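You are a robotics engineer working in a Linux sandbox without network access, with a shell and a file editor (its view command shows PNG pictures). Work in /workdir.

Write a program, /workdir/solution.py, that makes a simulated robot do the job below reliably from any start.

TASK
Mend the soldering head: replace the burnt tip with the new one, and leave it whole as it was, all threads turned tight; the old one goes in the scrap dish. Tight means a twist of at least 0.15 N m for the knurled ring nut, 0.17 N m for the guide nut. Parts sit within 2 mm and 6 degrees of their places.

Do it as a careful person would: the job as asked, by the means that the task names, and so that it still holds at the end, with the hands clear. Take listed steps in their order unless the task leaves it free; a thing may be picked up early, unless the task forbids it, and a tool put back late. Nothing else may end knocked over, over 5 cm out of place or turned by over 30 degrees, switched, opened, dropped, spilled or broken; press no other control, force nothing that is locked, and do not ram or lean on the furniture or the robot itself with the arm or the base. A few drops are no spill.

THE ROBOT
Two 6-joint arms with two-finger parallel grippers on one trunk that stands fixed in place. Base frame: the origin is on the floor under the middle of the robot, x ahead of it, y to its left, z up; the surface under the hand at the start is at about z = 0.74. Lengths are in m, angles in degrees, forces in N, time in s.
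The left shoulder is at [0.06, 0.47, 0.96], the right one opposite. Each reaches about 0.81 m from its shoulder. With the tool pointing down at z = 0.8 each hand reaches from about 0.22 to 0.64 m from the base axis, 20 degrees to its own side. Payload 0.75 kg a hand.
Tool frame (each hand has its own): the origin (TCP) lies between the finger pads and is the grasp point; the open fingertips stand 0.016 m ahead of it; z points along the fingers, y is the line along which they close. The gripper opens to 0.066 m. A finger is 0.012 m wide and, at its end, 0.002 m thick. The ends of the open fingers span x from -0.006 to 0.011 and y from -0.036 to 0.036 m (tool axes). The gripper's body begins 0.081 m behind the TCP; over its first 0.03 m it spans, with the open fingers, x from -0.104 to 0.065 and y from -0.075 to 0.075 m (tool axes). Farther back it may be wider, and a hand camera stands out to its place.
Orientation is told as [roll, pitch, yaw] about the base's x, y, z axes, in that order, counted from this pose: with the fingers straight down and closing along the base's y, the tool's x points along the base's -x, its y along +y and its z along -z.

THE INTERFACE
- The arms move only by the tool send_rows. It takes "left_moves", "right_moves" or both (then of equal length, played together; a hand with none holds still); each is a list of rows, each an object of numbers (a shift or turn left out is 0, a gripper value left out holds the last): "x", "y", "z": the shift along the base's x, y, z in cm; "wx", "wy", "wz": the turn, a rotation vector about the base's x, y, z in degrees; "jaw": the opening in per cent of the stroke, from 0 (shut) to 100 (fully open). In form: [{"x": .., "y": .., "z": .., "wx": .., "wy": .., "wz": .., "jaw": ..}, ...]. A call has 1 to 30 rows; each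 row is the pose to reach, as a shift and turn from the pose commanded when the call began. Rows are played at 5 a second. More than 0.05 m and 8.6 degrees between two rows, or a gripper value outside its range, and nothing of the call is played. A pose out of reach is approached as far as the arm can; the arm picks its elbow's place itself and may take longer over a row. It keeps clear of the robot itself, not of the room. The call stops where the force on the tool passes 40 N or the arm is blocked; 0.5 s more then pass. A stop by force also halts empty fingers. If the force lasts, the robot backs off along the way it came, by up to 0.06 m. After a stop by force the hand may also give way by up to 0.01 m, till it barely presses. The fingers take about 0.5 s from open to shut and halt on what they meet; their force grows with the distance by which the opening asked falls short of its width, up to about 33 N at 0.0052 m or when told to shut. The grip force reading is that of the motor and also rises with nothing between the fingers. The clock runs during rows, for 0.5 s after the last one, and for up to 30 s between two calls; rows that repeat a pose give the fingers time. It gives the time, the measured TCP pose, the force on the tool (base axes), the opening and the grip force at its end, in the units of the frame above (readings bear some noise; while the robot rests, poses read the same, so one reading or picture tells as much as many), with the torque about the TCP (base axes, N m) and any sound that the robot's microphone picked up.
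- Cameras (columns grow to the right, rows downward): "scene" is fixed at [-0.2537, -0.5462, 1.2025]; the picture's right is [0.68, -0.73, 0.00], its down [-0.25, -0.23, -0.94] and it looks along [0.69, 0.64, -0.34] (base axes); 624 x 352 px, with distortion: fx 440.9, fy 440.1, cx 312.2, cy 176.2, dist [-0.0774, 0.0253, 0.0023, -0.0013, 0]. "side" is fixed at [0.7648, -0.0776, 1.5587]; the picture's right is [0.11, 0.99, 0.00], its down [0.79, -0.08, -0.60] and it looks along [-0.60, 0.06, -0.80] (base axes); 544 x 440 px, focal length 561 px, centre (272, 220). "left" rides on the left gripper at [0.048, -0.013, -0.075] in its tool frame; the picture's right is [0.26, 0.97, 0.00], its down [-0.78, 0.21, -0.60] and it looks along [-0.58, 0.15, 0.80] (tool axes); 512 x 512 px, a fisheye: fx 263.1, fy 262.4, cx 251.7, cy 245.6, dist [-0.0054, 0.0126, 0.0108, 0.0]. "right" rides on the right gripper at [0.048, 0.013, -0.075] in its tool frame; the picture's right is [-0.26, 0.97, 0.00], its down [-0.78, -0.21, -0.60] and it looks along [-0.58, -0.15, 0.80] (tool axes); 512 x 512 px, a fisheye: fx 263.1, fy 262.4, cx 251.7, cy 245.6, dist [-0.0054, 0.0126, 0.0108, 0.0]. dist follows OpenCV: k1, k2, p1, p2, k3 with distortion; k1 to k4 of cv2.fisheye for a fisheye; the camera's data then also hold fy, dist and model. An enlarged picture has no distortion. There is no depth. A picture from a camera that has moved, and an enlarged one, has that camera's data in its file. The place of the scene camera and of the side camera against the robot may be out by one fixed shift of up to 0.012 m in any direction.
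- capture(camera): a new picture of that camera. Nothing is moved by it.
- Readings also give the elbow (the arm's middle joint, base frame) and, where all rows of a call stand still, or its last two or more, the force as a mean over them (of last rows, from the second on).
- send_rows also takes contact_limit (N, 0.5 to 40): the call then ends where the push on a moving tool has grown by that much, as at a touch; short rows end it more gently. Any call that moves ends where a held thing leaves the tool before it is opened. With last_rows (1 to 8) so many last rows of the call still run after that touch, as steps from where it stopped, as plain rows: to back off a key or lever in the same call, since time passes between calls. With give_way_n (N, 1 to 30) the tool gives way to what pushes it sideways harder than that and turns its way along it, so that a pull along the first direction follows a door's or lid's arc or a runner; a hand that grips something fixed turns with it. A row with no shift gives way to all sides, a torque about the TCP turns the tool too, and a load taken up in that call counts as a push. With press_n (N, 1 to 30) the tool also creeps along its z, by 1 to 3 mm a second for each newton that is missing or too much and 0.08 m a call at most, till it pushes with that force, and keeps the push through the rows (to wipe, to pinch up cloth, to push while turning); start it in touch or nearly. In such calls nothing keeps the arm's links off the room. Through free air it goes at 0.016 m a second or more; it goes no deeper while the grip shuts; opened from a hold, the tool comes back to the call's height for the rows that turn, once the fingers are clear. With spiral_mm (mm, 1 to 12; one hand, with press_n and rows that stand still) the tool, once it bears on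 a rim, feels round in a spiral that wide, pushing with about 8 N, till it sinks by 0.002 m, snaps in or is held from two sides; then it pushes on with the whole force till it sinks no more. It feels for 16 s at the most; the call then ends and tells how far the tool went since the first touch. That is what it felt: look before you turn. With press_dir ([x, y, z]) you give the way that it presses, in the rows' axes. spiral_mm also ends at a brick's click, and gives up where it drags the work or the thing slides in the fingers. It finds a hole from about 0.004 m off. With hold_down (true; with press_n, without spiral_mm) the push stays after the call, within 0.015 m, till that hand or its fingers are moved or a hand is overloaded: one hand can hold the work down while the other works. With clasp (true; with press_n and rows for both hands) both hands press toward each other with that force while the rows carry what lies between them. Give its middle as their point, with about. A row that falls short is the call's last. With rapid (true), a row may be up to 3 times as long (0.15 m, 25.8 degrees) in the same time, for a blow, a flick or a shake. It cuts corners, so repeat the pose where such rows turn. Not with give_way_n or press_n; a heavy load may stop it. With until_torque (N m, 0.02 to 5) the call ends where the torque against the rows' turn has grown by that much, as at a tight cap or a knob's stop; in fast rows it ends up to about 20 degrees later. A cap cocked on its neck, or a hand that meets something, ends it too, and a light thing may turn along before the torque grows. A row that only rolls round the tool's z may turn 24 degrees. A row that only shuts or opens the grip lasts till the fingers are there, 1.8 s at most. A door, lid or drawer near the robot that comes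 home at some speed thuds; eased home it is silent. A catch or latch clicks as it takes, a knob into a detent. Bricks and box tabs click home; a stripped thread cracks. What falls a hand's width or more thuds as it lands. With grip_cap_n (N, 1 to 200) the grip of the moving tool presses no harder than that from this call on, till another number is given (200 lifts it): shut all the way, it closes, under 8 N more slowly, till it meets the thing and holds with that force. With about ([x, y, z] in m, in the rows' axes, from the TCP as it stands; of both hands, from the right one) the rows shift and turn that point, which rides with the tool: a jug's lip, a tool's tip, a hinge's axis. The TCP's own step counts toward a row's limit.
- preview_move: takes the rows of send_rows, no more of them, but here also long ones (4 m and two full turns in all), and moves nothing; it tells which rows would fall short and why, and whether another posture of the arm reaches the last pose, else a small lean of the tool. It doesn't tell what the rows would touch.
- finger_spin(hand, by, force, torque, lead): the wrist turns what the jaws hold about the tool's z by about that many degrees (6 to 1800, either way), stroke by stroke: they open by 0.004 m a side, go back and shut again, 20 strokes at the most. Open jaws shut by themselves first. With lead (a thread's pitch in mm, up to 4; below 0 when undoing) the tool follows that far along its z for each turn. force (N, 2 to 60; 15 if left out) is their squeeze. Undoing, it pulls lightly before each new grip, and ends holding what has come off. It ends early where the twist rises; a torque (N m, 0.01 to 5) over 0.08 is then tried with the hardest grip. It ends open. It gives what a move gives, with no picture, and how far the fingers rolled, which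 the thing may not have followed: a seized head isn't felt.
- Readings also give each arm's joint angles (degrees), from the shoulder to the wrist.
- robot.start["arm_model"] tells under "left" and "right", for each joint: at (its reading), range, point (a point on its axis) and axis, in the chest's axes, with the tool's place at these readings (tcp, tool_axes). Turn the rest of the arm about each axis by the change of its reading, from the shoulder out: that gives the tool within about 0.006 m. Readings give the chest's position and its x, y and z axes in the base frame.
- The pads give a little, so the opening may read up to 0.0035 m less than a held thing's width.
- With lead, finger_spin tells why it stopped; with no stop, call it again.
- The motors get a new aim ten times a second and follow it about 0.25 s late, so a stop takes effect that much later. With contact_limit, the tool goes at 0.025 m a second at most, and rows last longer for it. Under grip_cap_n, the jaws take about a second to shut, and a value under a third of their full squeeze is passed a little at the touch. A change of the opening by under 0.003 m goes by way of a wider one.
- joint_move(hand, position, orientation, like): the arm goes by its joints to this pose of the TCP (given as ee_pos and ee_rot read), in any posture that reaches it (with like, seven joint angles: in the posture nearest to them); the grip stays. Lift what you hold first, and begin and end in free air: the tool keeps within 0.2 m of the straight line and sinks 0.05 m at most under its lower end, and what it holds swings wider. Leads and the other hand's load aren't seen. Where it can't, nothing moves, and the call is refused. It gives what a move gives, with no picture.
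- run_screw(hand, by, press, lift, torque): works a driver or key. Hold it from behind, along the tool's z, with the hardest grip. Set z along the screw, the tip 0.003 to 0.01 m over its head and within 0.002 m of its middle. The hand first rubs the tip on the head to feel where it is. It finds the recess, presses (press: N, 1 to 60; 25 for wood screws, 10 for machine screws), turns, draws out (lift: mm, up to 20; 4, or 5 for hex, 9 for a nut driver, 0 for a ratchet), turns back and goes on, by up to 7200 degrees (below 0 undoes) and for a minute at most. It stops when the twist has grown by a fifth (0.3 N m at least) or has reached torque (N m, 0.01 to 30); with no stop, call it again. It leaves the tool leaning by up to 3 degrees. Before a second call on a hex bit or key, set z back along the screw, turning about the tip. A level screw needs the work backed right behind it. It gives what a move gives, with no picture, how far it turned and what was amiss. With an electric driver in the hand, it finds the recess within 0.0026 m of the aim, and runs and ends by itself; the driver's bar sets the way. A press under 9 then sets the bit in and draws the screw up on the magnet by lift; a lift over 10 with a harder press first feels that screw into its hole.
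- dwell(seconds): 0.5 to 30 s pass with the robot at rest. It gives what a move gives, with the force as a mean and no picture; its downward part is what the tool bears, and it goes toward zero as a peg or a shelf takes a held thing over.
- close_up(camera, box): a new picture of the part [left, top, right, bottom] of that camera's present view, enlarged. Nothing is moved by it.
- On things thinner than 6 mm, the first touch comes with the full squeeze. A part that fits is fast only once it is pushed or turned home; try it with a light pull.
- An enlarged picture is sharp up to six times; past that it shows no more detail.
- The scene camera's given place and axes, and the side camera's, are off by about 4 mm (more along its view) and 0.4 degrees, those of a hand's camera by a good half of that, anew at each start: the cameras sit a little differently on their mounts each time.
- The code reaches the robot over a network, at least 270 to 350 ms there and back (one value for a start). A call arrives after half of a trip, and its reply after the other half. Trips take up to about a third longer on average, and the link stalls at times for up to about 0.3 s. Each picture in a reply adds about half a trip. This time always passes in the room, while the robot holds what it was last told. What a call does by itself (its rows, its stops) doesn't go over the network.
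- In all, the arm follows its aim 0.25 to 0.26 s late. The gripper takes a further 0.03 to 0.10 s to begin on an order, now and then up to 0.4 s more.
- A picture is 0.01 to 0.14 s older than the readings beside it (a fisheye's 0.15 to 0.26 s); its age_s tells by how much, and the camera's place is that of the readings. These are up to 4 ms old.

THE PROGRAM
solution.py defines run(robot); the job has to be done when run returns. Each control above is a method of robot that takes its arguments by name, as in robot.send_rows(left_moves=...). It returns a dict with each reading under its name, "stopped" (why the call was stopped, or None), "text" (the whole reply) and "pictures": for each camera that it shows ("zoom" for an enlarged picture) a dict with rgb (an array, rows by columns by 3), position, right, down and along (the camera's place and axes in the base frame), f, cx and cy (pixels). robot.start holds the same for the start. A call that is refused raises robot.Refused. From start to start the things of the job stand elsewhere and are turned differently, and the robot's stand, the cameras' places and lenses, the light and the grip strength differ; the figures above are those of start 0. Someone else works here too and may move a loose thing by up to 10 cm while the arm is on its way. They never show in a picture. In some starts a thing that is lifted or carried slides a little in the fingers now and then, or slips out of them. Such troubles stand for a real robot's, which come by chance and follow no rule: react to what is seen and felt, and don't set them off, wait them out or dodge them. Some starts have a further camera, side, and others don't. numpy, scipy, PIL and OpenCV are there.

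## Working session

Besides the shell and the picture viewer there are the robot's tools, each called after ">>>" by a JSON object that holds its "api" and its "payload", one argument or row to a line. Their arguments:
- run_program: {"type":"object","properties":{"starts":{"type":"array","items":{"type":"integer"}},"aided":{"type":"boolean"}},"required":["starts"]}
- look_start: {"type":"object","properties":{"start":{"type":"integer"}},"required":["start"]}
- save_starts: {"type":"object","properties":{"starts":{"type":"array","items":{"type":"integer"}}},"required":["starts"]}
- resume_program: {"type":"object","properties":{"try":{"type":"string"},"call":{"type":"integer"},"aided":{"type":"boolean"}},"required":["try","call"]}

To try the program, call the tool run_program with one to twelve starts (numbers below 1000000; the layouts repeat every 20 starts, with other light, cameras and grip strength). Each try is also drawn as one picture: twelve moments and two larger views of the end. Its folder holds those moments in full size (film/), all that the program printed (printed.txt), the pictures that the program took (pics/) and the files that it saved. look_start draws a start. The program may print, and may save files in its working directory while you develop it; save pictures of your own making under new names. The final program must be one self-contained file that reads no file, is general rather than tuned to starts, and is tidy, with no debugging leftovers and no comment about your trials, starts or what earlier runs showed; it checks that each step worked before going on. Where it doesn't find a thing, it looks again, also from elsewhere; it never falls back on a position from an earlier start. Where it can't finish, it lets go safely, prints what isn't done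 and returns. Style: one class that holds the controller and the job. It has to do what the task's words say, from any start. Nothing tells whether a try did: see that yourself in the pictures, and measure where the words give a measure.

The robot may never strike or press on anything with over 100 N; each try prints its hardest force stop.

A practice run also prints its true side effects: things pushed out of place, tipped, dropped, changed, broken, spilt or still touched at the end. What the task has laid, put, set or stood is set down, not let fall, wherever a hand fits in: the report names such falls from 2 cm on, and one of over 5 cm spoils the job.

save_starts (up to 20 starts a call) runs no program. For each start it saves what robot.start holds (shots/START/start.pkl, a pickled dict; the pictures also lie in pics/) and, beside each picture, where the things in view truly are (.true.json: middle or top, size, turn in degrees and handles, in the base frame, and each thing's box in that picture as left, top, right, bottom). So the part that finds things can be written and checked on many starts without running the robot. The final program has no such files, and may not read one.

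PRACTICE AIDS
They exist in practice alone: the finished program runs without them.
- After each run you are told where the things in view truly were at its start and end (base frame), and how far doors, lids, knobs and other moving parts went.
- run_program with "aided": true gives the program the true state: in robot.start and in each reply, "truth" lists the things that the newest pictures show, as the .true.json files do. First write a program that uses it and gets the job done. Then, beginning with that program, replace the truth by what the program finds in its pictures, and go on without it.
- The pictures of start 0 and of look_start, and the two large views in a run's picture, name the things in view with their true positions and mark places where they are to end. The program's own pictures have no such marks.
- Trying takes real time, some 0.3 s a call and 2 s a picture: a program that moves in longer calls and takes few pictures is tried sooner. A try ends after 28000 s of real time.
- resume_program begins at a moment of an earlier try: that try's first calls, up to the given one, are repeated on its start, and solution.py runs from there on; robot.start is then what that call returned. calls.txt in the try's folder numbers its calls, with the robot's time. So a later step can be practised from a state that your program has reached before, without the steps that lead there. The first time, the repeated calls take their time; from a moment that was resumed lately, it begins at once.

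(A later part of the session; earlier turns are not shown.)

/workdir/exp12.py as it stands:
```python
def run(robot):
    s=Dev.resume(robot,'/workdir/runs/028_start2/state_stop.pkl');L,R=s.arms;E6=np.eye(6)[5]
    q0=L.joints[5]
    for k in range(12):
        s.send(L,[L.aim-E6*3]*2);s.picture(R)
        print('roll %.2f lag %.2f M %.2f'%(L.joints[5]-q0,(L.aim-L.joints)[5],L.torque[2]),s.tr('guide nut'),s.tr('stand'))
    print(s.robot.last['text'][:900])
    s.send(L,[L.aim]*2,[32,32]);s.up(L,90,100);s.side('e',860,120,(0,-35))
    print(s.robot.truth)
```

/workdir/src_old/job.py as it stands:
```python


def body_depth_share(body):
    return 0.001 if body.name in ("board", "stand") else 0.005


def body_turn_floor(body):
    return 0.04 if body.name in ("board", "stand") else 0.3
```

```bash
cd /workdir && cat src/job.py src/main.py
```

```text
    # ------------------------------------------------------------ finding things

    def find_kit(self, view, first):
        """Searches the table in front of the robot for the board with the stand on it."""
        back = inverse(self.where(view.arm.camera))
        kit = Record(solids=BOARD + STAND, middle=self.board.middle)
        places = [pose(at, heading * EZ) for at in lattice((300, 400, 500), range(-100, 301, 100))
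                  for heading in range(-8, 9, 4)]
        fit = search(view, back, places, 100, 6, np.diag(np.square([6.0, 6, 6, 3, 3, 2])), kit,
                     [(back @ self.where(view.arm), fingers(view.arm.gap, -70))])
        if fit is None or fit.agreement < 0.48 or fit.points < 300:
            return False
        if first:
            found = inverse(back) @ fit.place
            level = pose(apply(found, kit.middle) * [1, 1, 0], heading_of(found) * EZ)
            self.assume(self.board, None, level, (30, 30, 2, 0, 0, 6))
        return self.observe(view, self.stand, fit.place) and self.observe(view, self.board)

    def find_dish(self, view):
        """Finds the dish by its colour, then by its outline."""
        board = self.where(self.board)
        patch = red_patch(view, inverse(self.where(view.arm.camera)) @ board, np.array([0, -150, BOARD_TOP + 14]))
        if patch is None or not (88 < patch.sides[0] < 125 and 62 < patch.sides[1] < 95):
            return False
        self.assume(self.dish, self.board, raised(patch.place, -14), (5, 5, 3, 3, 3, 4))
        self.observe(view, self.dish)
        return True

    def look_around(self, arms, found):
        """Shows `found` the views from several places over the table till it is content."""
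        for x, y in ((380, -60), (330, -220), (380, 160), (300, 20), (430, -200)):
            for arm in arms:
                goal = self.leant(arm, pose((x, y, 1010), pointing(0)))
                if lean_of(goal) < 30:
                    self.travel(arm, goal)
                    if found(self.picture(arm)):
                        return True
                    break
        return False

    def survey(self):
        """Calibrates the hand cameras by the fingers, and finds the kit and the dish."""
        views, kit_known = [], False
        for arm in self.arms:
            view = self.noted(arm, self.robot.start["pictures"][arm.name])
            self.observe(self.enlarged(view, apply(self.where(arm), (5, 0, 5)), 98), arm)
            if self.find_kit(view, not kit_known):
                views, kit_known = [view] + views, True
        if not kit_known and not self.look_around(self.arms, lambda view: self.find_kit(view, True)):
            raise Trouble("the soldering head was not found")
        if not any(self.find_dish(view) for view in views) and not self.look_around(self.arms[::-1], self.find_dish):
            raise Trouble("the scrap dish was not found")

    # ------------------------------------------------------------ choosing arms and grips

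    def wrist_from_shoulder(self, arm, goal):
        return apply(goal, WRIST) - apply(arm.parent.place, arm.chain.points[1])

    def leant(self, arm, goal):
        """The tool pose, leaning outward as far as the arm needs to reach it."""
        for _ in range(60):
            reach = self.wrist_from_shoulder(arm, goal)
            if np.linalg.norm(reach) < LONGEST_REACH:
                break
            goal = about(apply(goal, 8 * EZ), unit(np.cross(goal[:3, 2], reach))) @ goal
        return goal

    def strain(self, arm, goal, lift=0.0):
        """How awkward a tool pose is for an arm; infinite if it, or a lift from it, is out of reach."""
        reach = self.wrist_from_shoulder(arm, goal)
        stretch = max(np.linalg.norm(reach), np.linalg.norm(reach + lift * EZ))
        roll = wrap(heading_of(goal) + 180 - math.degrees(math.atan2(reach[1], reach[0])))
        if stretch > LONGEST_REACH:
            return math.inf
        return (roll / 120) ** 2 + lean_of(goal) / 6 + max(stretch - 540, 0) / 100

    def workable(self, arm, goal, part):
        """Whether the arm has a posture, and the open hand room, for handling a part at this tool pose."""
        things = [(self.where(thing), thing.solids) for thing in (self.board, self.stand, self.dish, *self.parts)
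                  if part not in (thing, thing.parent)] + [(self.where(self.board), SURROUNDINGS)]
        for points, margin in ((finger_points(part.opening), 3), (GRIPPER_BODY, 12)):
            for place, solids in things:
                if clearance(apply(inverse(place) @ goal, points), solids).min() < margin:
                    return False
        return self.joints_for(arm, goal) is not None

    def easiest(self, arm, part, grip, places, lift):
        """The place of a part, among several, at which an arm with this grip is least strained."""
        for strain, index in sorted((self.strain(arm, place @ grip, lift), k) for k, place in enumerate(places)):
            if strain < math.inf and self.workable(arm, places[index] @ grip, part):
                return places[index]
        return None

    def grip_on(self, part, heading, lean=0.0):
        """Tool pose in a part's frame; a nut is held on the axis of the wrist's roll."""
        return pose(part.hold, pointing(heading, lean)) @ pose((0 if part.thread else -3, 0, -8))

    def plan_carry(self, part, site):
        """Arm and grip with which a part can be both taken and put at a site."""
        starts = [self.where(part)] if part.headings else spun(self.where(part))
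        spots = [self.where(site.frame) @ place for place in site.places]
        lifts = self.lift_to_free(part), site.entry + 8
        choices = []
        for arm in self.arms:
            for heading in part.headings or (0,):
                for lean in (0, 3, 6, 10, 15, 20, 25, 30, 35, -3, -6, -15, -25, -35):
                    grip = self.grip_on(part, heading, lean)
                    strain = sum(min(self.strain(arm, place @ grip, lift) for place in places)
                                 for places, lift in zip((starts, spots), lifts))
                    choices.append((strain, arm, grip))
        for strain, arm, grip in sorted(choices, key=lambda choice: choice[0]):
            start = self.easiest(arm, part, grip, starts, lifts[0]) if strain < math.inf else None
            if start is not None and self.easiest(arm, part, grip, spots, lifts[1]) is not None:
                self.spin(part, start)
                return arm, grip
        raise Trouble(f"no arm can carry the {part.name}")

    def plan_turning(self, nut, way):
        """Arm, and its tool pose in the stand's frame, from which a nut's strokes begin (way 1 undoes)."""
        stand, choices = self.where(self.stand), []
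        for arm in self.arms:
            for stance in nut.stances:
                goal = self.leant(arm, stand @ nut.home @ self.grip_on(nut, stance))
                choices.append((self.strain(arm, goal), arm, goal))
        for _, arm, goal in sorted(choices, key=lambda choice: choice[0]):
            joints = self.joints_for(arm, goal)
            if joints is not None and abs(joints[5]) + nut.stroke / 2 < 168 and lean_of(goal) < 10:
                return arm, inverse(stand) @ goal @ pose(turn=way * nut.stroke / 2 * EZ)
        raise Trouble(f"no arm can turn the {nut.name}")

    def lift_to_free(self, part):
        return 8 + (part.ledges[0] if part.parent is self.stand else 14)

    # ------------------------------------------------------------ getting there

    def overhead(self, arm, goal):
        """Tool pose over `goal` at which the hand and its load pass over the kit."""
        points = np.r_[finger_points(arm.gap), GRIPPER_BODY]
        if arm.load:
            points = np.r_[points, apply(arm.load.place, lattice((-12, 12), (-12, 12), (-9, arm.load.height)))]
        return self.leant(arm, raised(goal, max(OVERHEAD - apply(goal, points)[:, 2].min(), 0)))

    def rising(self, arm):
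        """Posture, if one is needed, that lifts the hand over the kit."""
        above = self.overhead(arm, self.where(arm))
        return [self.joints_for(arm, above, arm.joints)] if above[2, 3] > self.where(arm)[2, 3] + 3 else []

    def park(self, arm):
        if not arm.parked:
            if self.rising(arm):
                self.sweep(arm, self.rising(arm))
            self.swing_to(arm, PARKED)
            arm.parked = True

    def travel(self, arm, goal, gap=None):
        """Takes the hand, above everything, to the place over `goal`; the other arm makes way."""
        for other in self.arms:
            if other is not arm:
                self.park(other)
        arm.parked = False
        self.regain_aim(arm)
        self.sweep(arm, self.rising(arm) + [self.joints_for(arm, self.overhead(arm, goal))], gap)

    def descend(self, arm, goal):
        self.sweep(arm, [self.joints_for(arm, self.leant(arm, goal), arm.joints)])

    def reach_round(self, arm, part, goal):
        """Brings the open fingers round a part; `goal()` tells the tool pose as it is known by now."""
        hover = part.height - part.hold[2] + 17 if part.headings is None else 17
        self.travel(arm, goal(), part.opening)
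        self.look(arm)
        self.descend(arm, raised(goal(), hover))
        if not self.inspect(self.look(arm), part) and part.parent is not self.stand:
            raise Trouble(f"the {part.name} is not where it was")
        self.settle(arm, self.leant(arm, raised(goal(), hover - 4)), 1.2, height=4)
        self.glide(arm, goal(), 40)
        self.settle(arm, goal(), 0.6)

    # ------------------------------------------------------------ carrying

    def lose(self, arm):
        part, arm.load = arm.load, None
        self.attach(part, self.board)
        raise Trouble(f"the {part.name} left the fingers")

    def take(self, arm, part, grip):
        """Grips a part and draws it off its seat."""
        self.reach_round(arm, part, lambda: self.where(part) @ grip)
        self.set_gap(arm, 0)
        if abs(arm.gap - part.width) > 2:
            self.set_gap(arm, part.opening)
            raise Trouble(f"the fingers did not close on the {part.name}")
        lift, seat = self.lift_to_free(part), part.parent
        self.attach(part, arm)
        self.loosen(part, (0.4, 0.4, 0.4, 1, 1.5, 1), self.where(arm) @ pose(8 * EZ))
        arm.load, start = part, self.where(arm)
        if part is self.sleeve:
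            self.assume(self.ring_nut, part, pose(-9 * EZ), (0.2, 0.2, 0.2, 1.5, 1.5, 0))
        self.glide(arm, raised(start, 12), 30, free=False)
        if self.where(arm)[2, 3] < start[2, 3] + 6:
            self.glide(arm, start, 30, free=False)
            self.let_go(arm, seat)
            raise Trouble(f"the {part.name} is stuck")
        self.glide(arm, raised(start, lift), 60, free=False)

    def let_go(self, arm, support):
        part, arm.load = arm.load, None
        self.attach(part, support)
        self.set_gap(arm, part.opening)

    def line_up(self, arm, goal, across):
        """Holds the load at `goal()`, by pictures of both the load and the kit."""
        part = arm.load
        for _ in range(3):
            self.loosen(part, (0.3, 0.05, 1.0, 0.2, 1.5, 0.2), self.where(arm) @ pose(8 * EZ))
            whole = self.look(arm)
            if not self.inspect(whole, part):
                self.loosen(part, (3, 0.3, 5, 1, 8, 1), self.where(arm) @ pose(8 * EZ))
                self.inspect(whole, part)
            far = self.miss(arm, goal(), part.place[:3, 3])
            self.settle(arm, goal(), across, part.place[:3, 3])
            if np.linalg.norm(far[:2]) < 5 and np.linalg.norm(far[3:]) < 3:
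                return

    def slide_on(self, arm, goal, site):
        """Lowers the load past its ledges, feeling round where it catches; tells whether it got down."""
        foot = arm.load.place[:3, 3]
        height = lambda: -self.miss(arm, goal(0), foot)[2]
        for ledge in site.ledges:
            if height() > ledge - 2.5:
                self.glide(arm, goal(max(ledge - 7, -1.5)), 25, free=False)
            if height() > ledge - 2.5:
                self.send(arm, [arm.aim] * 3, press_n=4, spiral_mm=3, press_dir=[0, 0, -1])
                self.loosen(self.stand, (0.5, 0.5, 0, 0, 0, 0.3))
            if height() > ledge - 2.5:
                return False
        for depth in (1.5, 2.5):
            if height() > 0.8:
                self.glide(arm, goal(-depth), 35, free=False)
        return height() < 2.5

    def put(self, arm, site):
        """Sets the load down at a site, and checks that it is there."""
        part = arm.load
        spots = [self.where(site.frame) @ place for place in site.places]
        spot = self.easiest(arm, part, inverse(part.place), spots, site.entry + 4)
        if spot is None:
            raise Trouble(f"the {part.name} cannot be put down as it is held")
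        spot = inverse(self.where(site.frame)) @ spot
        goal = lambda lift: raised(self.where(site.frame) @ spot, lift) @ inverse(part.place)
        self.travel(arm, goal(site.entry + 10))
        view = self.look(arm)
        if site.frame is self.dish and not self.observe(view, self.dish):
            raise Trouble("the dish is not where it was")
        self.descend(arm, goal(site.entry + 10))
        self.line_up(arm, lambda: goal(site.entry + 4), site.across)
        if not self.slide_on(arm, goal, site):
            self.glide(arm, goal(site.entry + 8), 40, free=False)
            raise Trouble(f"the {part.name} does not go on")
        self.let_go(arm, site.frame)
        self.glide(arm, self.leant(arm, raised(self.where(arm), 35)), 60, free=False)
        return spot

    def carry(self, part, site):
        holder = [arm for arm in self.arms if arm.load is part]
        if not holder:
            arm, grip = self.plan_carry(part, site)
            self.take(arm, part, grip)
        return part.parent, self.put(part.parent, site)

    def shelve(self, part):
        """Stands a part on the pad; the ring nut comes along on the sleeve's collar."""
        place = pose((*part.shelf, PAD_TOP))
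        site = Record(frame=self.board, places=[place] if part.headings else spun(place), ledges=(), across=2.0,
                      entry=9 if part is self.sleeve else 0)
        arm, spot = self.carry(part, site)
        self.assume(part, self.board, pose(part.place[:3, 3] * [1, 1, 0] + PAD_TOP * EZ, heading_of(part.place) * EZ),
                    (1.5, 1.5, 0.3, 0.5, 0.5, 1.5 if part.headings else 0))
        if part is self.sleeve:
            self.assume(self.ring_nut, part, np.eye(4), (0.3, 0.3, 0.2, 0.5, 0.5, 0))
        whole = self.look(arm)
        if not all(self.inspect(whole, each) for each in self.parts if part in (each, each.parent)):
            raise Trouble(f"the {part.name} does not stand on the pad")

    def fit(self, part):
        """Puts a part on the head; a nut is left at the start of its thread."""
        place = raised(part.home, part.thread)
        site = Record(frame=self.stand, places=[place] if part.headings else spun(place), ledges=part.ledges,
                      across=1.0 if part is self.sleeve else 0.45, entry=part.ledges[0])
        arm, spot = self.carry(part, site)
        self.assume(part, self.stand, spot, (0.3, 0.3, 2.0, 0.7, 0.7, 0.5 if part.headings else 0))
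        if part is self.sleeve:
            self.assume(self.ring_nut, self.stand, raised(self.ring_nut.home, self.ring_nut.thread), (0.2, 0.2, 1, 0, 0, 0))
        self.loosen(self.stand, (0.5, 0.5, 0, 0, 0, 0.3))
        if not self.inspect(self.look(arm), part) or abs(part.place[2, 3] - spot[2, 3]) > 2.5:
            raise Trouble(f"the {part.name} does not sit on the head")
        self.assume(part, self.stand, spot, (0.2, 0.2, 0.3, 0.3, 0.3, 0))

    def scrap(self, part):
        """Lays a tip in the dish, leaning far over with its foot on the floor."""
        tilt = pose(turn=60 * EY)
        places = [pose((0, 0, 9.3), (turn + end) * EZ) @ lean @ pose() for turn in (0,) for end in (0,) for lean in ()]
        for turn in (-40, -20, 0, 20, 40, 140, 160, 180, 200, 220):
            for side in (1, -1):
                places.append(pose(turn=turn * EZ) @ pose((-26 * side, 0, 9.3), 60 * side * EY))
        site = Record(frame=self.dish, places=places, ledges=(), across=3.0, entry=14)
        arm, spot = self.carry(part, site)
        self.look(arm)

    # ------------------------------------------------------------ threads

    def risen(self, nut):
        """Height of a nut over its seat."""
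        return nut.place[2, 3] - nut.home[2, 3]

    def spin_nut(self, arm, nut, way, strokes):
        """Strokes that each grip, roll, let go and roll back; the nut is expected to follow its thread."""
        start, end = arm.aim, arm.aim + way * nut.stroke * arm.undoing
        together = 30 // (4 + 2 * math.ceil(nut.stroke / 23.5))
        for done in range(0, strokes, together):
            count = min(together, strokes - done)
            stop = self.send(arm, [start, end, end, end, start, start] * count, ([0] * 3 + [nut.opening] * 3) * count)
            if stop:
                raise Trouble(f"turning the {nut.name} was {stop}")

    def follow_nut(self, arm, nut, stance, turn):
        """After a turn (degrees, undoing): sees how high the nut is, and centres the hand on it again."""
        height = np.clip(self.risen(nut) + turn / 360 * nut.pitch, 0, nut.thread)
        nut.place = raised(nut.place, height - self.risen(nut))
        self.loosen(nut, (0.05, 0.05, 0.1 + abs(turn) / 720, 0, 0, 0))
        self.loosen(self.stand, (1, 1, 0, 0, 0, 0.7))
        self.inspect(self.look(arm), nut)
        self.settle(arm, self.where(self.stand) @ stance, 0.7, height=1.8)

    def unscrew(self, nut):
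        """Turns a nut till it rests loose on the start of its thread."""
        arm, stance = self.plan_turning(nut, 1)
        self.reach_round(arm, nut, lambda: self.where(self.stand) @ stance)
        start = arm.aim
        self.send(arm, [start + angle * arm.undoing for angle in (0, 2, 6, 12, 20, 30, 40, 40, 40, 0, 0)],
                  [0] * 8 + [nut.opening] * 3)
        turned, strokes = 40, math.ceil(400 / nut.stroke)
        needed = 360 * (nut.thread - self.risen(nut)) / nut.pitch + 150
        while turned < needed or self.risen(nut) < nut.thread - 1:
            if turned > needed + 1800:
                raise Trouble(f"the {nut.name} does not come off")
            count = min(strokes, math.ceil((needed - turned) / nut.stroke)) if turned < needed else strokes
            self.spin_nut(arm, nut, 1, count)
            self.follow_nut(arm, nut, stance, count * nut.stroke)
            turned += count * nut.stroke
        self.assume(nut, self.stand, raised(nut.home, nut.thread), (0.2, 0.2, 0.3, 0, 0, 0))

    def twist(self, arm):
        """Torque that resists tightening."""
        return -arm.torque @ self.where(arm)[:3, 2]

    def feel_stroke(self, arm, nut):
        """One tightening stroke that stops at a rise of the twist; tells whether there was one."""
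        start = arm.aim
        self.set_gap(arm, 0)
        angles = np.linspace(0, nut.stroke, nut.stroke // 12 + 1)[1:]
        stop = self.send(arm, [start - angle * arm.undoing for angle in angles], until_torque=SNUG)
        felt, back = stop is not None or self.twist(arm) > SNUG + 0.04, arm.aim + (start - arm.aim) * ROLL
        self.send(arm, [arm.aim, back, back], [nut.opening] * 3)
        self.regain_aim(arm)
        return felt

    def draw_tight(self, arm, nut):
        """Small steps till the twist stays at TIGHT; tells whether it got there."""
        start, twists = arm.aim, [0.0]
        self.set_gap(arm, 0)
        tight = False
        while not tight and len(twists) < 16:
            self.send(arm, [arm.aim - 4 * arm.undoing] * 2)
            twists.append(self.twist(arm))
            tight = min(twists[-2:]) > TIGHT - 0.02 and sum(twists[-2:]) > 2 * TIGHT
        self.send(arm, [arm.aim, start, start], [nut.opening] * 3)
        return tight

    def screw_tight(self, nut):
        """Runs a nut down its thread and draws it tight."""
        arm, stance = self.plan_turning(nut, -1)
        self.reach_round(arm, nut, lambda: self.where(self.stand) @ stance)
        free_run = 360 * (min(self.risen(nut), nut.thread) / nut.pitch - 0.8)
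        turned, strokes = 0, math.ceil(400 / nut.stroke)
        while turned < 4300:
            count = min(strokes, int((free_run - turned) / nut.stroke))
            felt = False
            if turned and count > 0:
                self.spin_nut(arm, nut, -1, count)
            else:
                count = 0
                while not felt and count < (strokes if turned else 1):
                    felt, count = self.feel_stroke(arm, nut), count + 1
            turned += count * nut.stroke
            if turned > nut.stroke or felt:
                self.follow_nut(arm, nut, stance, -count * nut.stroke)
            if felt and self.risen(nut) < 1.5 and self.draw_tight(arm, nut):
                self.assume(nut, self.stand, nut.home, (0.2, 0.2, 0.1, 0, 0, 0))
                self.loosen(self.stand, (1, 1, 0, 0, 0, 1))
                return
        raise Trouble(f"the {nut.name} does not get tight")

    # ------------------------------------------------------------ the job

    def steps(self):
        return [
            ("find the kit", self.survey),
            ("unscrew the guide nut", lambda: self.unscrew(self.guide_nut)),
            ("take off the guide nut", lambda: self.shelve(self.guide_nut)),
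            ("take off the wire guide", lambda: self.shelve(self.guide)),
            ("unscrew the ring nut", lambda: self.unscrew(self.ring_nut)),
            ("take off the sleeve and the ring nut", lambda: self.shelve(self.sleeve)),
            ("scrap the burnt tip", lambda: self.scrap(self.old_tip)),
            ("fit the new tip", lambda: self.fit(self.new_tip)),
            ("fit the sleeve and the ring nut", lambda: self.fit(self.sleeve)),
            ("tighten the ring nut", lambda: self.screw_tight(self.ring_nut)),
            ("fit the wire guide", lambda: self.fit(self.guide)),
            ("fit the guide nut", lambda: self.fit(self.guide_nut)),
            ("tighten the guide nut", lambda: self.screw_tight(self.guide_nut)),
        ]

    def attempt(self, name, step):
        for _ in range(3):
            try:
                step()
                return True
            except (Trouble, self.robot.Refused) as trouble:
                print(f"{name}: {trouble}")
        return False

    def run(self, first=0):
        steps = self.steps()
        for index, (name, step) in list(enumerate(steps))[first:]:
            if not self.attempt(name, step):
                print("Not done: " + "; ".join(name for name, _ in steps[index:]))
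                return
        for arm in self.arms:
            self.park(arm)
        print("The head is whole again with its new tip.")


def run(robot):
    SolderingHeadRepair(robot).run()
```

```bash
cd /workdir && cat dev.py build.py
```

```text
import pickle,os,time,glob
np.set_printoptions(linewidth=200,suppress=True,precision=2)
COLS=[(0,255,0),(0,0,255),(255,0,255),(0,255,255),(255,255,0),(0,128,255),(255,255,255)]
def draw(view,items,scale=1):
    im=cv2.resize(np.clip(view.rgb,0,255).astype(np.uint8)[:,:,::-1],None,fx=scale,fy=scale,interpolation=cv2.INTER_CUBIC)
    for (place,solids,others),col in zip(items,COLS*5):
        e=outline(view,place,solids,others,6)
        for u in e.pixels: cv2.circle(im,tuple(int(x) for x in np.rint(((u+0.5)*scale-0.5)*16)),9,col,-1,cv2.LINE_AA,4)
    return im
class Spy:
    def __init__(s,robot,n=0): s.r=robot;s.n=n;s.start=robot.start;s.Refused=robot.Refused;s.truth={};s.last=robot.start;s.note(robot.start)
    def note(s,r):
        for t in r.get('truth') or []:
            if 'centre' in t:s.truth[t['name']]=t
    def __getattr__(s,k):
        f=getattr(s.r,k)
        def g(**a):
            s.n+=1;r=f(**a);s.note(r)
            if 't' in r:s.last=r
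            if r.get('stopped'):print('  STOP',s.n,k,r['stopped'])
            for l in r['text'].split('\n'):
                if 'sound' in l.lower() or 'heard' in l.lower():print('  SOUND',s.n,l)
            return r
        return g
MODELS={'board':'BOARD','stand':'STAND','guide nut':'GUIDE_NUT','wire guide':'GUIDE','ring nut':'RING_NUT','sleeve':'SLEEVE','burnt tip':'TIP','new tip':'TIP'}
TRUE={'stand':'service stand','ring nut':'knurled ring nut','sleeve':'tip sleeve','board':'brown kit board'}
class Dev(SolderingHeadRepair):
    verbose=False;keep=True
    def __init__(s,robot):
        super().__init__(Spy(robot));s.O=None
    @classmethod
    def resume(cls,robot,path):
        s=cls.__new__(cls);d,n=pickle.load(open(path,'rb'));vars(s).update(d);s.robot=Spy(robot,n)
        for f in s.frames:
            if f.name in MODELS:f.solids=globals()[MODELS[f.name]]
        return s
    def mark(s,name):
        s.sense(s.robot.dwell(seconds=0.5))
        pickle.dump(({k:v for k,v in vars(s).items() if k!='robot'},s.robot.n),open(f'state_{name}.pkl','wb'));print('MARK',name,s.robot.n)
    def seed(s):
        s.O=np.array(s.robot.truth['burnt tip']['centre'])*[1000,1000,0];s.board.place=pose(s.O)
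    def tr(s,name):
        t=s.robot.truth.get(TRUE.get(name,name))
        return None if t is None else f"{name}: {np.array(t['centre'])*1000-s.O} yaw {t['yaw']} tilt {t['tilt']}"
    def est(s,f):
        p=inverse(s.where(s.board))@s.where(f);return f"{f.name}~ {apply(p,getattr(f,'height',0)/2*EZ)} z {p[:2,2]*57.3} yaw {heading_of(p):.1f}"
    def show(s,view,tag):
        th=s.in_the_way(view,None)
        cv2.imwrite(f'd{s.robot.n:04d}_{tag}.png',draw(view,[(p,so,[t for t in th if t[0] is not p]) for p,so in th]))
        if s.keep:
            b=inverse(s.where(view.arm.camera))
            pickle.dump(dict(view={k:(v.astype(np.uint8) if k=='rgb' else v) for k,v in vars(view).items() if k not in('arm','maps','smooth','fit')},poses={f.name:b@s.where(f) for f in s.frames},gaps={a.name:a.gap for a in s.arms},arm=view.arm.name,truth=dict(s.robot.truth)),open(f'v{s.robot.n:04d}_{tag}.pkl','wb'))
    def observe(s,view,body,*a,**k):
        t=time.process_time();p=inverse(s.where(view.arm.camera))@s.where(body)
        ok=super().observe(view,body,*a,**k);f=view.fit
        if s.verbose or not ok:print(f'{s.robot.n:4d} obs {view.arm.name[0]}{"w" if view.model else "z"} {body.name:10s}',ok,'ag %.2f n %d sur %.1f'%(f.agreement,f.points,f.surprise),offset(p,f.place,body.middle),'%.2fs'%(time.process_time()-t))
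        return ok
    def state(s,arm,tag=''):
        h=inverse(s.where(s.board))@s.where(arm);print(f'{s.robot.n:4d} {tag:10s} tcp',h[:3,3],'z',h[:2,2]*57.3,'hd %.1f gap %.1f'%(wrap(heading_of(h)+180),arm.gap),'F',arm.force,'M',arm.torque,'g',s.robot.last.get(arm.name+'_gripper_force'))
    def S(s):return s.where(s.stand)
    def B(s):return s.where(s.board)
    def lk(s,arm,tag,*zoom,size=None):
        v=s.picture(arm);s.observe(v,s.stand);s.observe(v,s.board);s.show(v,tag)
        for p in zoom:
            if isinstance(p,tuple):z=s.enlarged(v,apply(s.S(),p[:3]),p[3])
            else:z=s.enlarged(v,apply(s.where(p),p.middle),size or max(50,p.height*1.6));s.observe(z,p)
            s.show(z,tag+'z')
    def st(s,arm,g,**k):
        n=s.robot.n;ok=s.settle(arm,g,**k);print('settle',ok,s.robot.n-n,s.miss(arm,g,k.get('point',(0,0,10))))
    def took(s,arm,part):
        s.set_gap(arm,0);s.state(arm,'shut');s.attach(part,arm);s.loosen(part,(0.5,0.5,0.5,1,2,1),s.where(arm))
    def up(s,arm,dz,speed=30):
        s.glide(arm,pose(dz*EZ)@s.where(arm),speed,free=False);s.state(arm,'up')
    def goal(s,arm,part,place):
        return place@inverse(part.place)
    def put(s,L,part,x,y,z,hd,gap,hover=8,across=1.5,lift=30):
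        g=s.B()@pose((x,y,z),pointing(hd));h=s.where(L);p=s.where(part)
        R_=g[:3,:3]@h[:3,:3].T
        place=pose(g[:3,3],R_@p[:3,:3]);place=about(place[:3,3],swing(place[:3,2],EZ))@place
        gl=lambda dz:pose(dz*EZ)@s.goal(L,part,place)
        s.glide(L,gl(h[2,3]-gl(0)[2,3]),150);s.glide(L,gl(hover+17),100);s.lk(L,'over',part);s.st(L,gl(hover),across=across,point=part.place[:3,3])
        s.glide(L,gl(-2),20,free=False);s.state(L,'down');print('miss',s.miss(L,gl(0),(0,0,10)))
        s.attach(part,s.board);s.set_gap(L,gap);s.up(L,lift);s.loosen(part,(1,1,1,1,1,1));s.lk(L,'laid',part);print(s.tr(part.name),s.est(part))
    def side(s,tag,z=845,size=70,at=(0,0)):s.lk(s.arms[1],'s'+tag,(at[0],at[1],z,size))
    def gl(s,p,z,at=(0,0,0)):
        h=s.where(p.parent);place=s.S()@pose(np.add(at,z*EZ));w=s.where(p)
        return about(w[:3,3],swing(w[:3,2],EZ),place[:3,3]-w[:3,3])@h
    def foot(s,p):return apply(inverse(s.S())@s.where(p),(0,0,0))
    def down(s,p,z,speed=30,at=(0,0,0)):
        s.glide(p.parent,s.gl(p,z,at),speed,free=False);print(p.name,'to',z,s.foot(p),'F',p.parent.force)
    def pick(s,L,p,grip,gap,top=965):
        g=lambda dz:pose(dz*EZ)@pose(s.where(p)[:3,3])@grip
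        s.glide(L,g(s.where(L)[2,3]-g(0)[2,3]),150,gap=gap);s.glide(L,g(40),150);s.lk(L,'p0',p);s.glide(L,g(20),60);s.st(L,g(20),across=0.7);s.glide(L,g(0),30);s.st(L,g(0),across=0.6);s.lk(L,'p1',p)
        s.took(L,p);s.up(L,25,40);s.up(L,top-s.where(L)[2,3],150)
    def raw(s,arm,rows,**k):
        t=s.robot.last['t'];r=s.sense(s.robot.send_rows(**{arm.name+'_moves':rows},**k));arm.aim=arm.joints+arm.lags.mean(0)*0;print('   raw %.1fs'%(r['t']-t));return r
import sys
parts=['geom','vision','kin','kit','consts','ctrl','job']
s=''.join(open(f'/workdir/src/{p}.py').read() for p in parts)
open('/workdir/core.py','w').write(s)
if len(sys.argv)>1: s+='\n'+open('/workdir/dev.py').read()+'\n'+open(sys.argv[1]).read()
else: s+=open('/workdir/src/main.py').read()
open('/workdir/solution.py','w').write(s)
```

View /workdir/start0/pics/000_side.png

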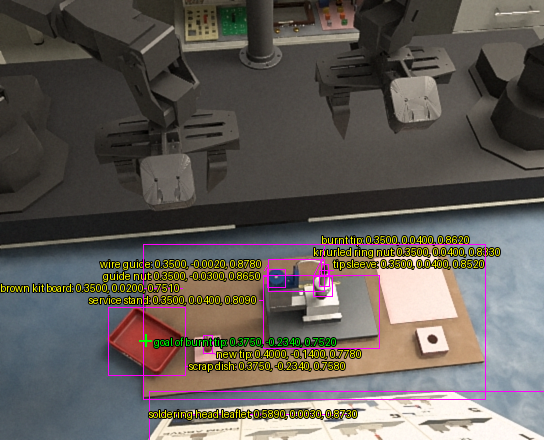

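```bash
cd /workdir && cat t14.py; cat shots/0/pics/*side.true.json | head -c 5000; ls runs | tail -5; ls runs/029*/ | head -30; cat mont.py
```

```text
import sys,pickle,json,time,os
os.system('python build.py exp12.py')
exec(open('core.py').read())
np.set_printoptions(linewidth=200,suppress=True,precision=1)
for k in range(20):
    st=pickle.load(open(f'shots/{k}/start.pkl','rb'))
    t={}
    for c in ('left','right','scene'):
        d=json.load(open(f'shots/{k}/pics/000_{c}.true.json'))
        for x in (d if isinstance(d,list) else d.get('things',d.get('truth'))):
            if 'centre' in x:t[x['name']]=x
    h=np.array(t['burnt tip']['centre'])*[1000,1000,0];D=np.array(t['scrap dish']['centre'])*1000
    s=SolderingHeadRepair(Record(start=st))
    for a in s.arms:
        v=s.noted(a,st['pictures'][a.name]);back=inverse(s.where(a.camera));t0=time.process_time()
        kit=Record(solids=BOARD+STAND,middle=np.array([0,0,760.]))
        places=[pose(p,y*EZ) for p in lattice([300,400,500],[-100,0,100,200,300]) for y in (-8,-4,0,4,8)]
        f=search(v,back,places,100,6,np.diag(np.square([6,6,6,3,3,2.])),kit,[(back@s.where(a),fingers(66,-70))])
        p=s.where(a.camera)@f.place
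        r=red_patch(v,back,np.array([400,-100,762.]))
        print(k,a.name,'ag %.2f n %d'%(f.agreement,f.points),apply(p,(0,0,760))-h,turn_of(p),'%.1fs'%(time.process_time()-t0),'dish',None if r is None else (r.place[:3,3]-D,r.sides,round(wrap(2*(heading_of(r.place)-t['scrap dish']['yaw']))/2)))
{"time_s": 0.0, "things": [{"name": "new tip", "centre": [0.4, -0.14, 0.778], "size": [0.012, 0.012, 0.06], "yaw": -90.0, "tilt": 0, "foot_top_z": [0.748, 0.808], "box": [203, 335, 212, 353]}, {"name": "tip sleeve", "centre": [0.35, 0.04, 0.852], "size": [0.015, 0.014, 0.036], "yaw": -90.0, "tilt": 0, "foot_top_z": [0.834, 0.87], "box": [319, 270, 329, 286]}, {"name": "wire guide", "centre": [0.35, -0.002, 0.878], "size": [0.079, 0.018, 0.06], "yaw": -90.0, "tilt": 0, "foot_top_z": [0.848, 0.908], "box": [268, 259, 324, 291]}, {"name": "knurled ring nut", "centre": [0.35, 0.04, 0.833], "size": [0.026, 0.025, 0.016], "yaw": -90.0, "tilt": 0, "foot_top_z": [0.825, 0.841], "box": [313, 276, 332, 296]}, {"name": "guide nut", "centre": [0.35, -0.03, 0.865], "size": [0.025, 0.024, 0.014], "yaw": -90.0, "tilt": 0, "foot_top_z": [0.858, 0.872], "box": [267, 269, 285, 287]}, {"name": "burnt tip", "centre": [0.35, 0.04, 0.862], "size": [0.012, 0.012, 0.06], "yaw": -90.0, "tilt": 0, "foot_top_z": [0.832, 0.892], "box": [321, 264, 328, 275]}, {"name": "scrap dish", "top": [0.375, -0.234, 0.752], "size": [0.092, 0.062], "yaw": 52.0}, {"name": "scrap dish", "centre": [0.375, -0.234, 0.758], "size": [0.1, 0.07, 0.02], "yaw": 52.0, "tilt": 0, "foot_top_z": [0.748, 0.768], "box": [108, 307, 185, 375]}, {"name": "service stand", "centre": [0.35, 0.04, 0.809], "size": [0.17, 0.11, 0.122], "yaw": -90.0, "tilt": 0, "foot_top_z": [0.748, 0.87], "box": [263, 275, 379, 348]}, {"name": "brown kit board",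 "centre": [0.35, 0.02, 0.751], "size": [0.52, 0.22, 0.022], "yaw": -90.0, "tilt": 0, "foot_top_z": [0.74, 0.762], "box": [143, 244, 485, 399]}, {"name": "soldering head leaflet", "centre": [0.589, 0.003, 0.873], "size": [0.42, 0.193, 0.265], "yaw": -92.0, "tilt": 0, "foot_top_z": [0.74, 1.005], "box": [149, 391, 544, 440]}]}025_start2
026_start2
027_start2
028_start2
029_start2
calls.txt
d0671_se.png
d0672_sez.png
film
film.png
pics
printed.txt
solution.py
v0671_se.pkl
v0672_sez.pkl
import sys,cv2,numpy as np
def mont(files,out,cols=2,scale=1.0,label=True):
    ims=[cv2.imread(f) if isinstance(f,str) else f for f in files]
    ims=[cv2.resize(i,None,fx=scale,fy=scale,interpolation=cv2.INTER_CUBIC if scale>1 else cv2.INTER_AREA) for i in ims]
    h=max(i.shape[0] for i in ims); w=max(i.shape[1] for i in ims)
    rows=(len(ims)+cols-1)//cols
    M=np.zeros((rows*h,cols*w,3),np.uint8)
    for k,i in enumerate(ims):
        i=i.copy()
        if label and isinstance(files[k],str): cv2.putText(i,files[k].split('/')[-1][:-4],(3,14),0,0.5,(0,255,0),1)
        M[k//cols*h:k//cols*h+i.shape[0],k%cols*w:k%cols*w+i.shape[1]]=i
    cv2.imwrite(out,M)
if __name__=='__main__':
    mont(sys.argv[4:],sys.argv[1],int(sys.argv[2]),float(sys.argv[3]))
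```

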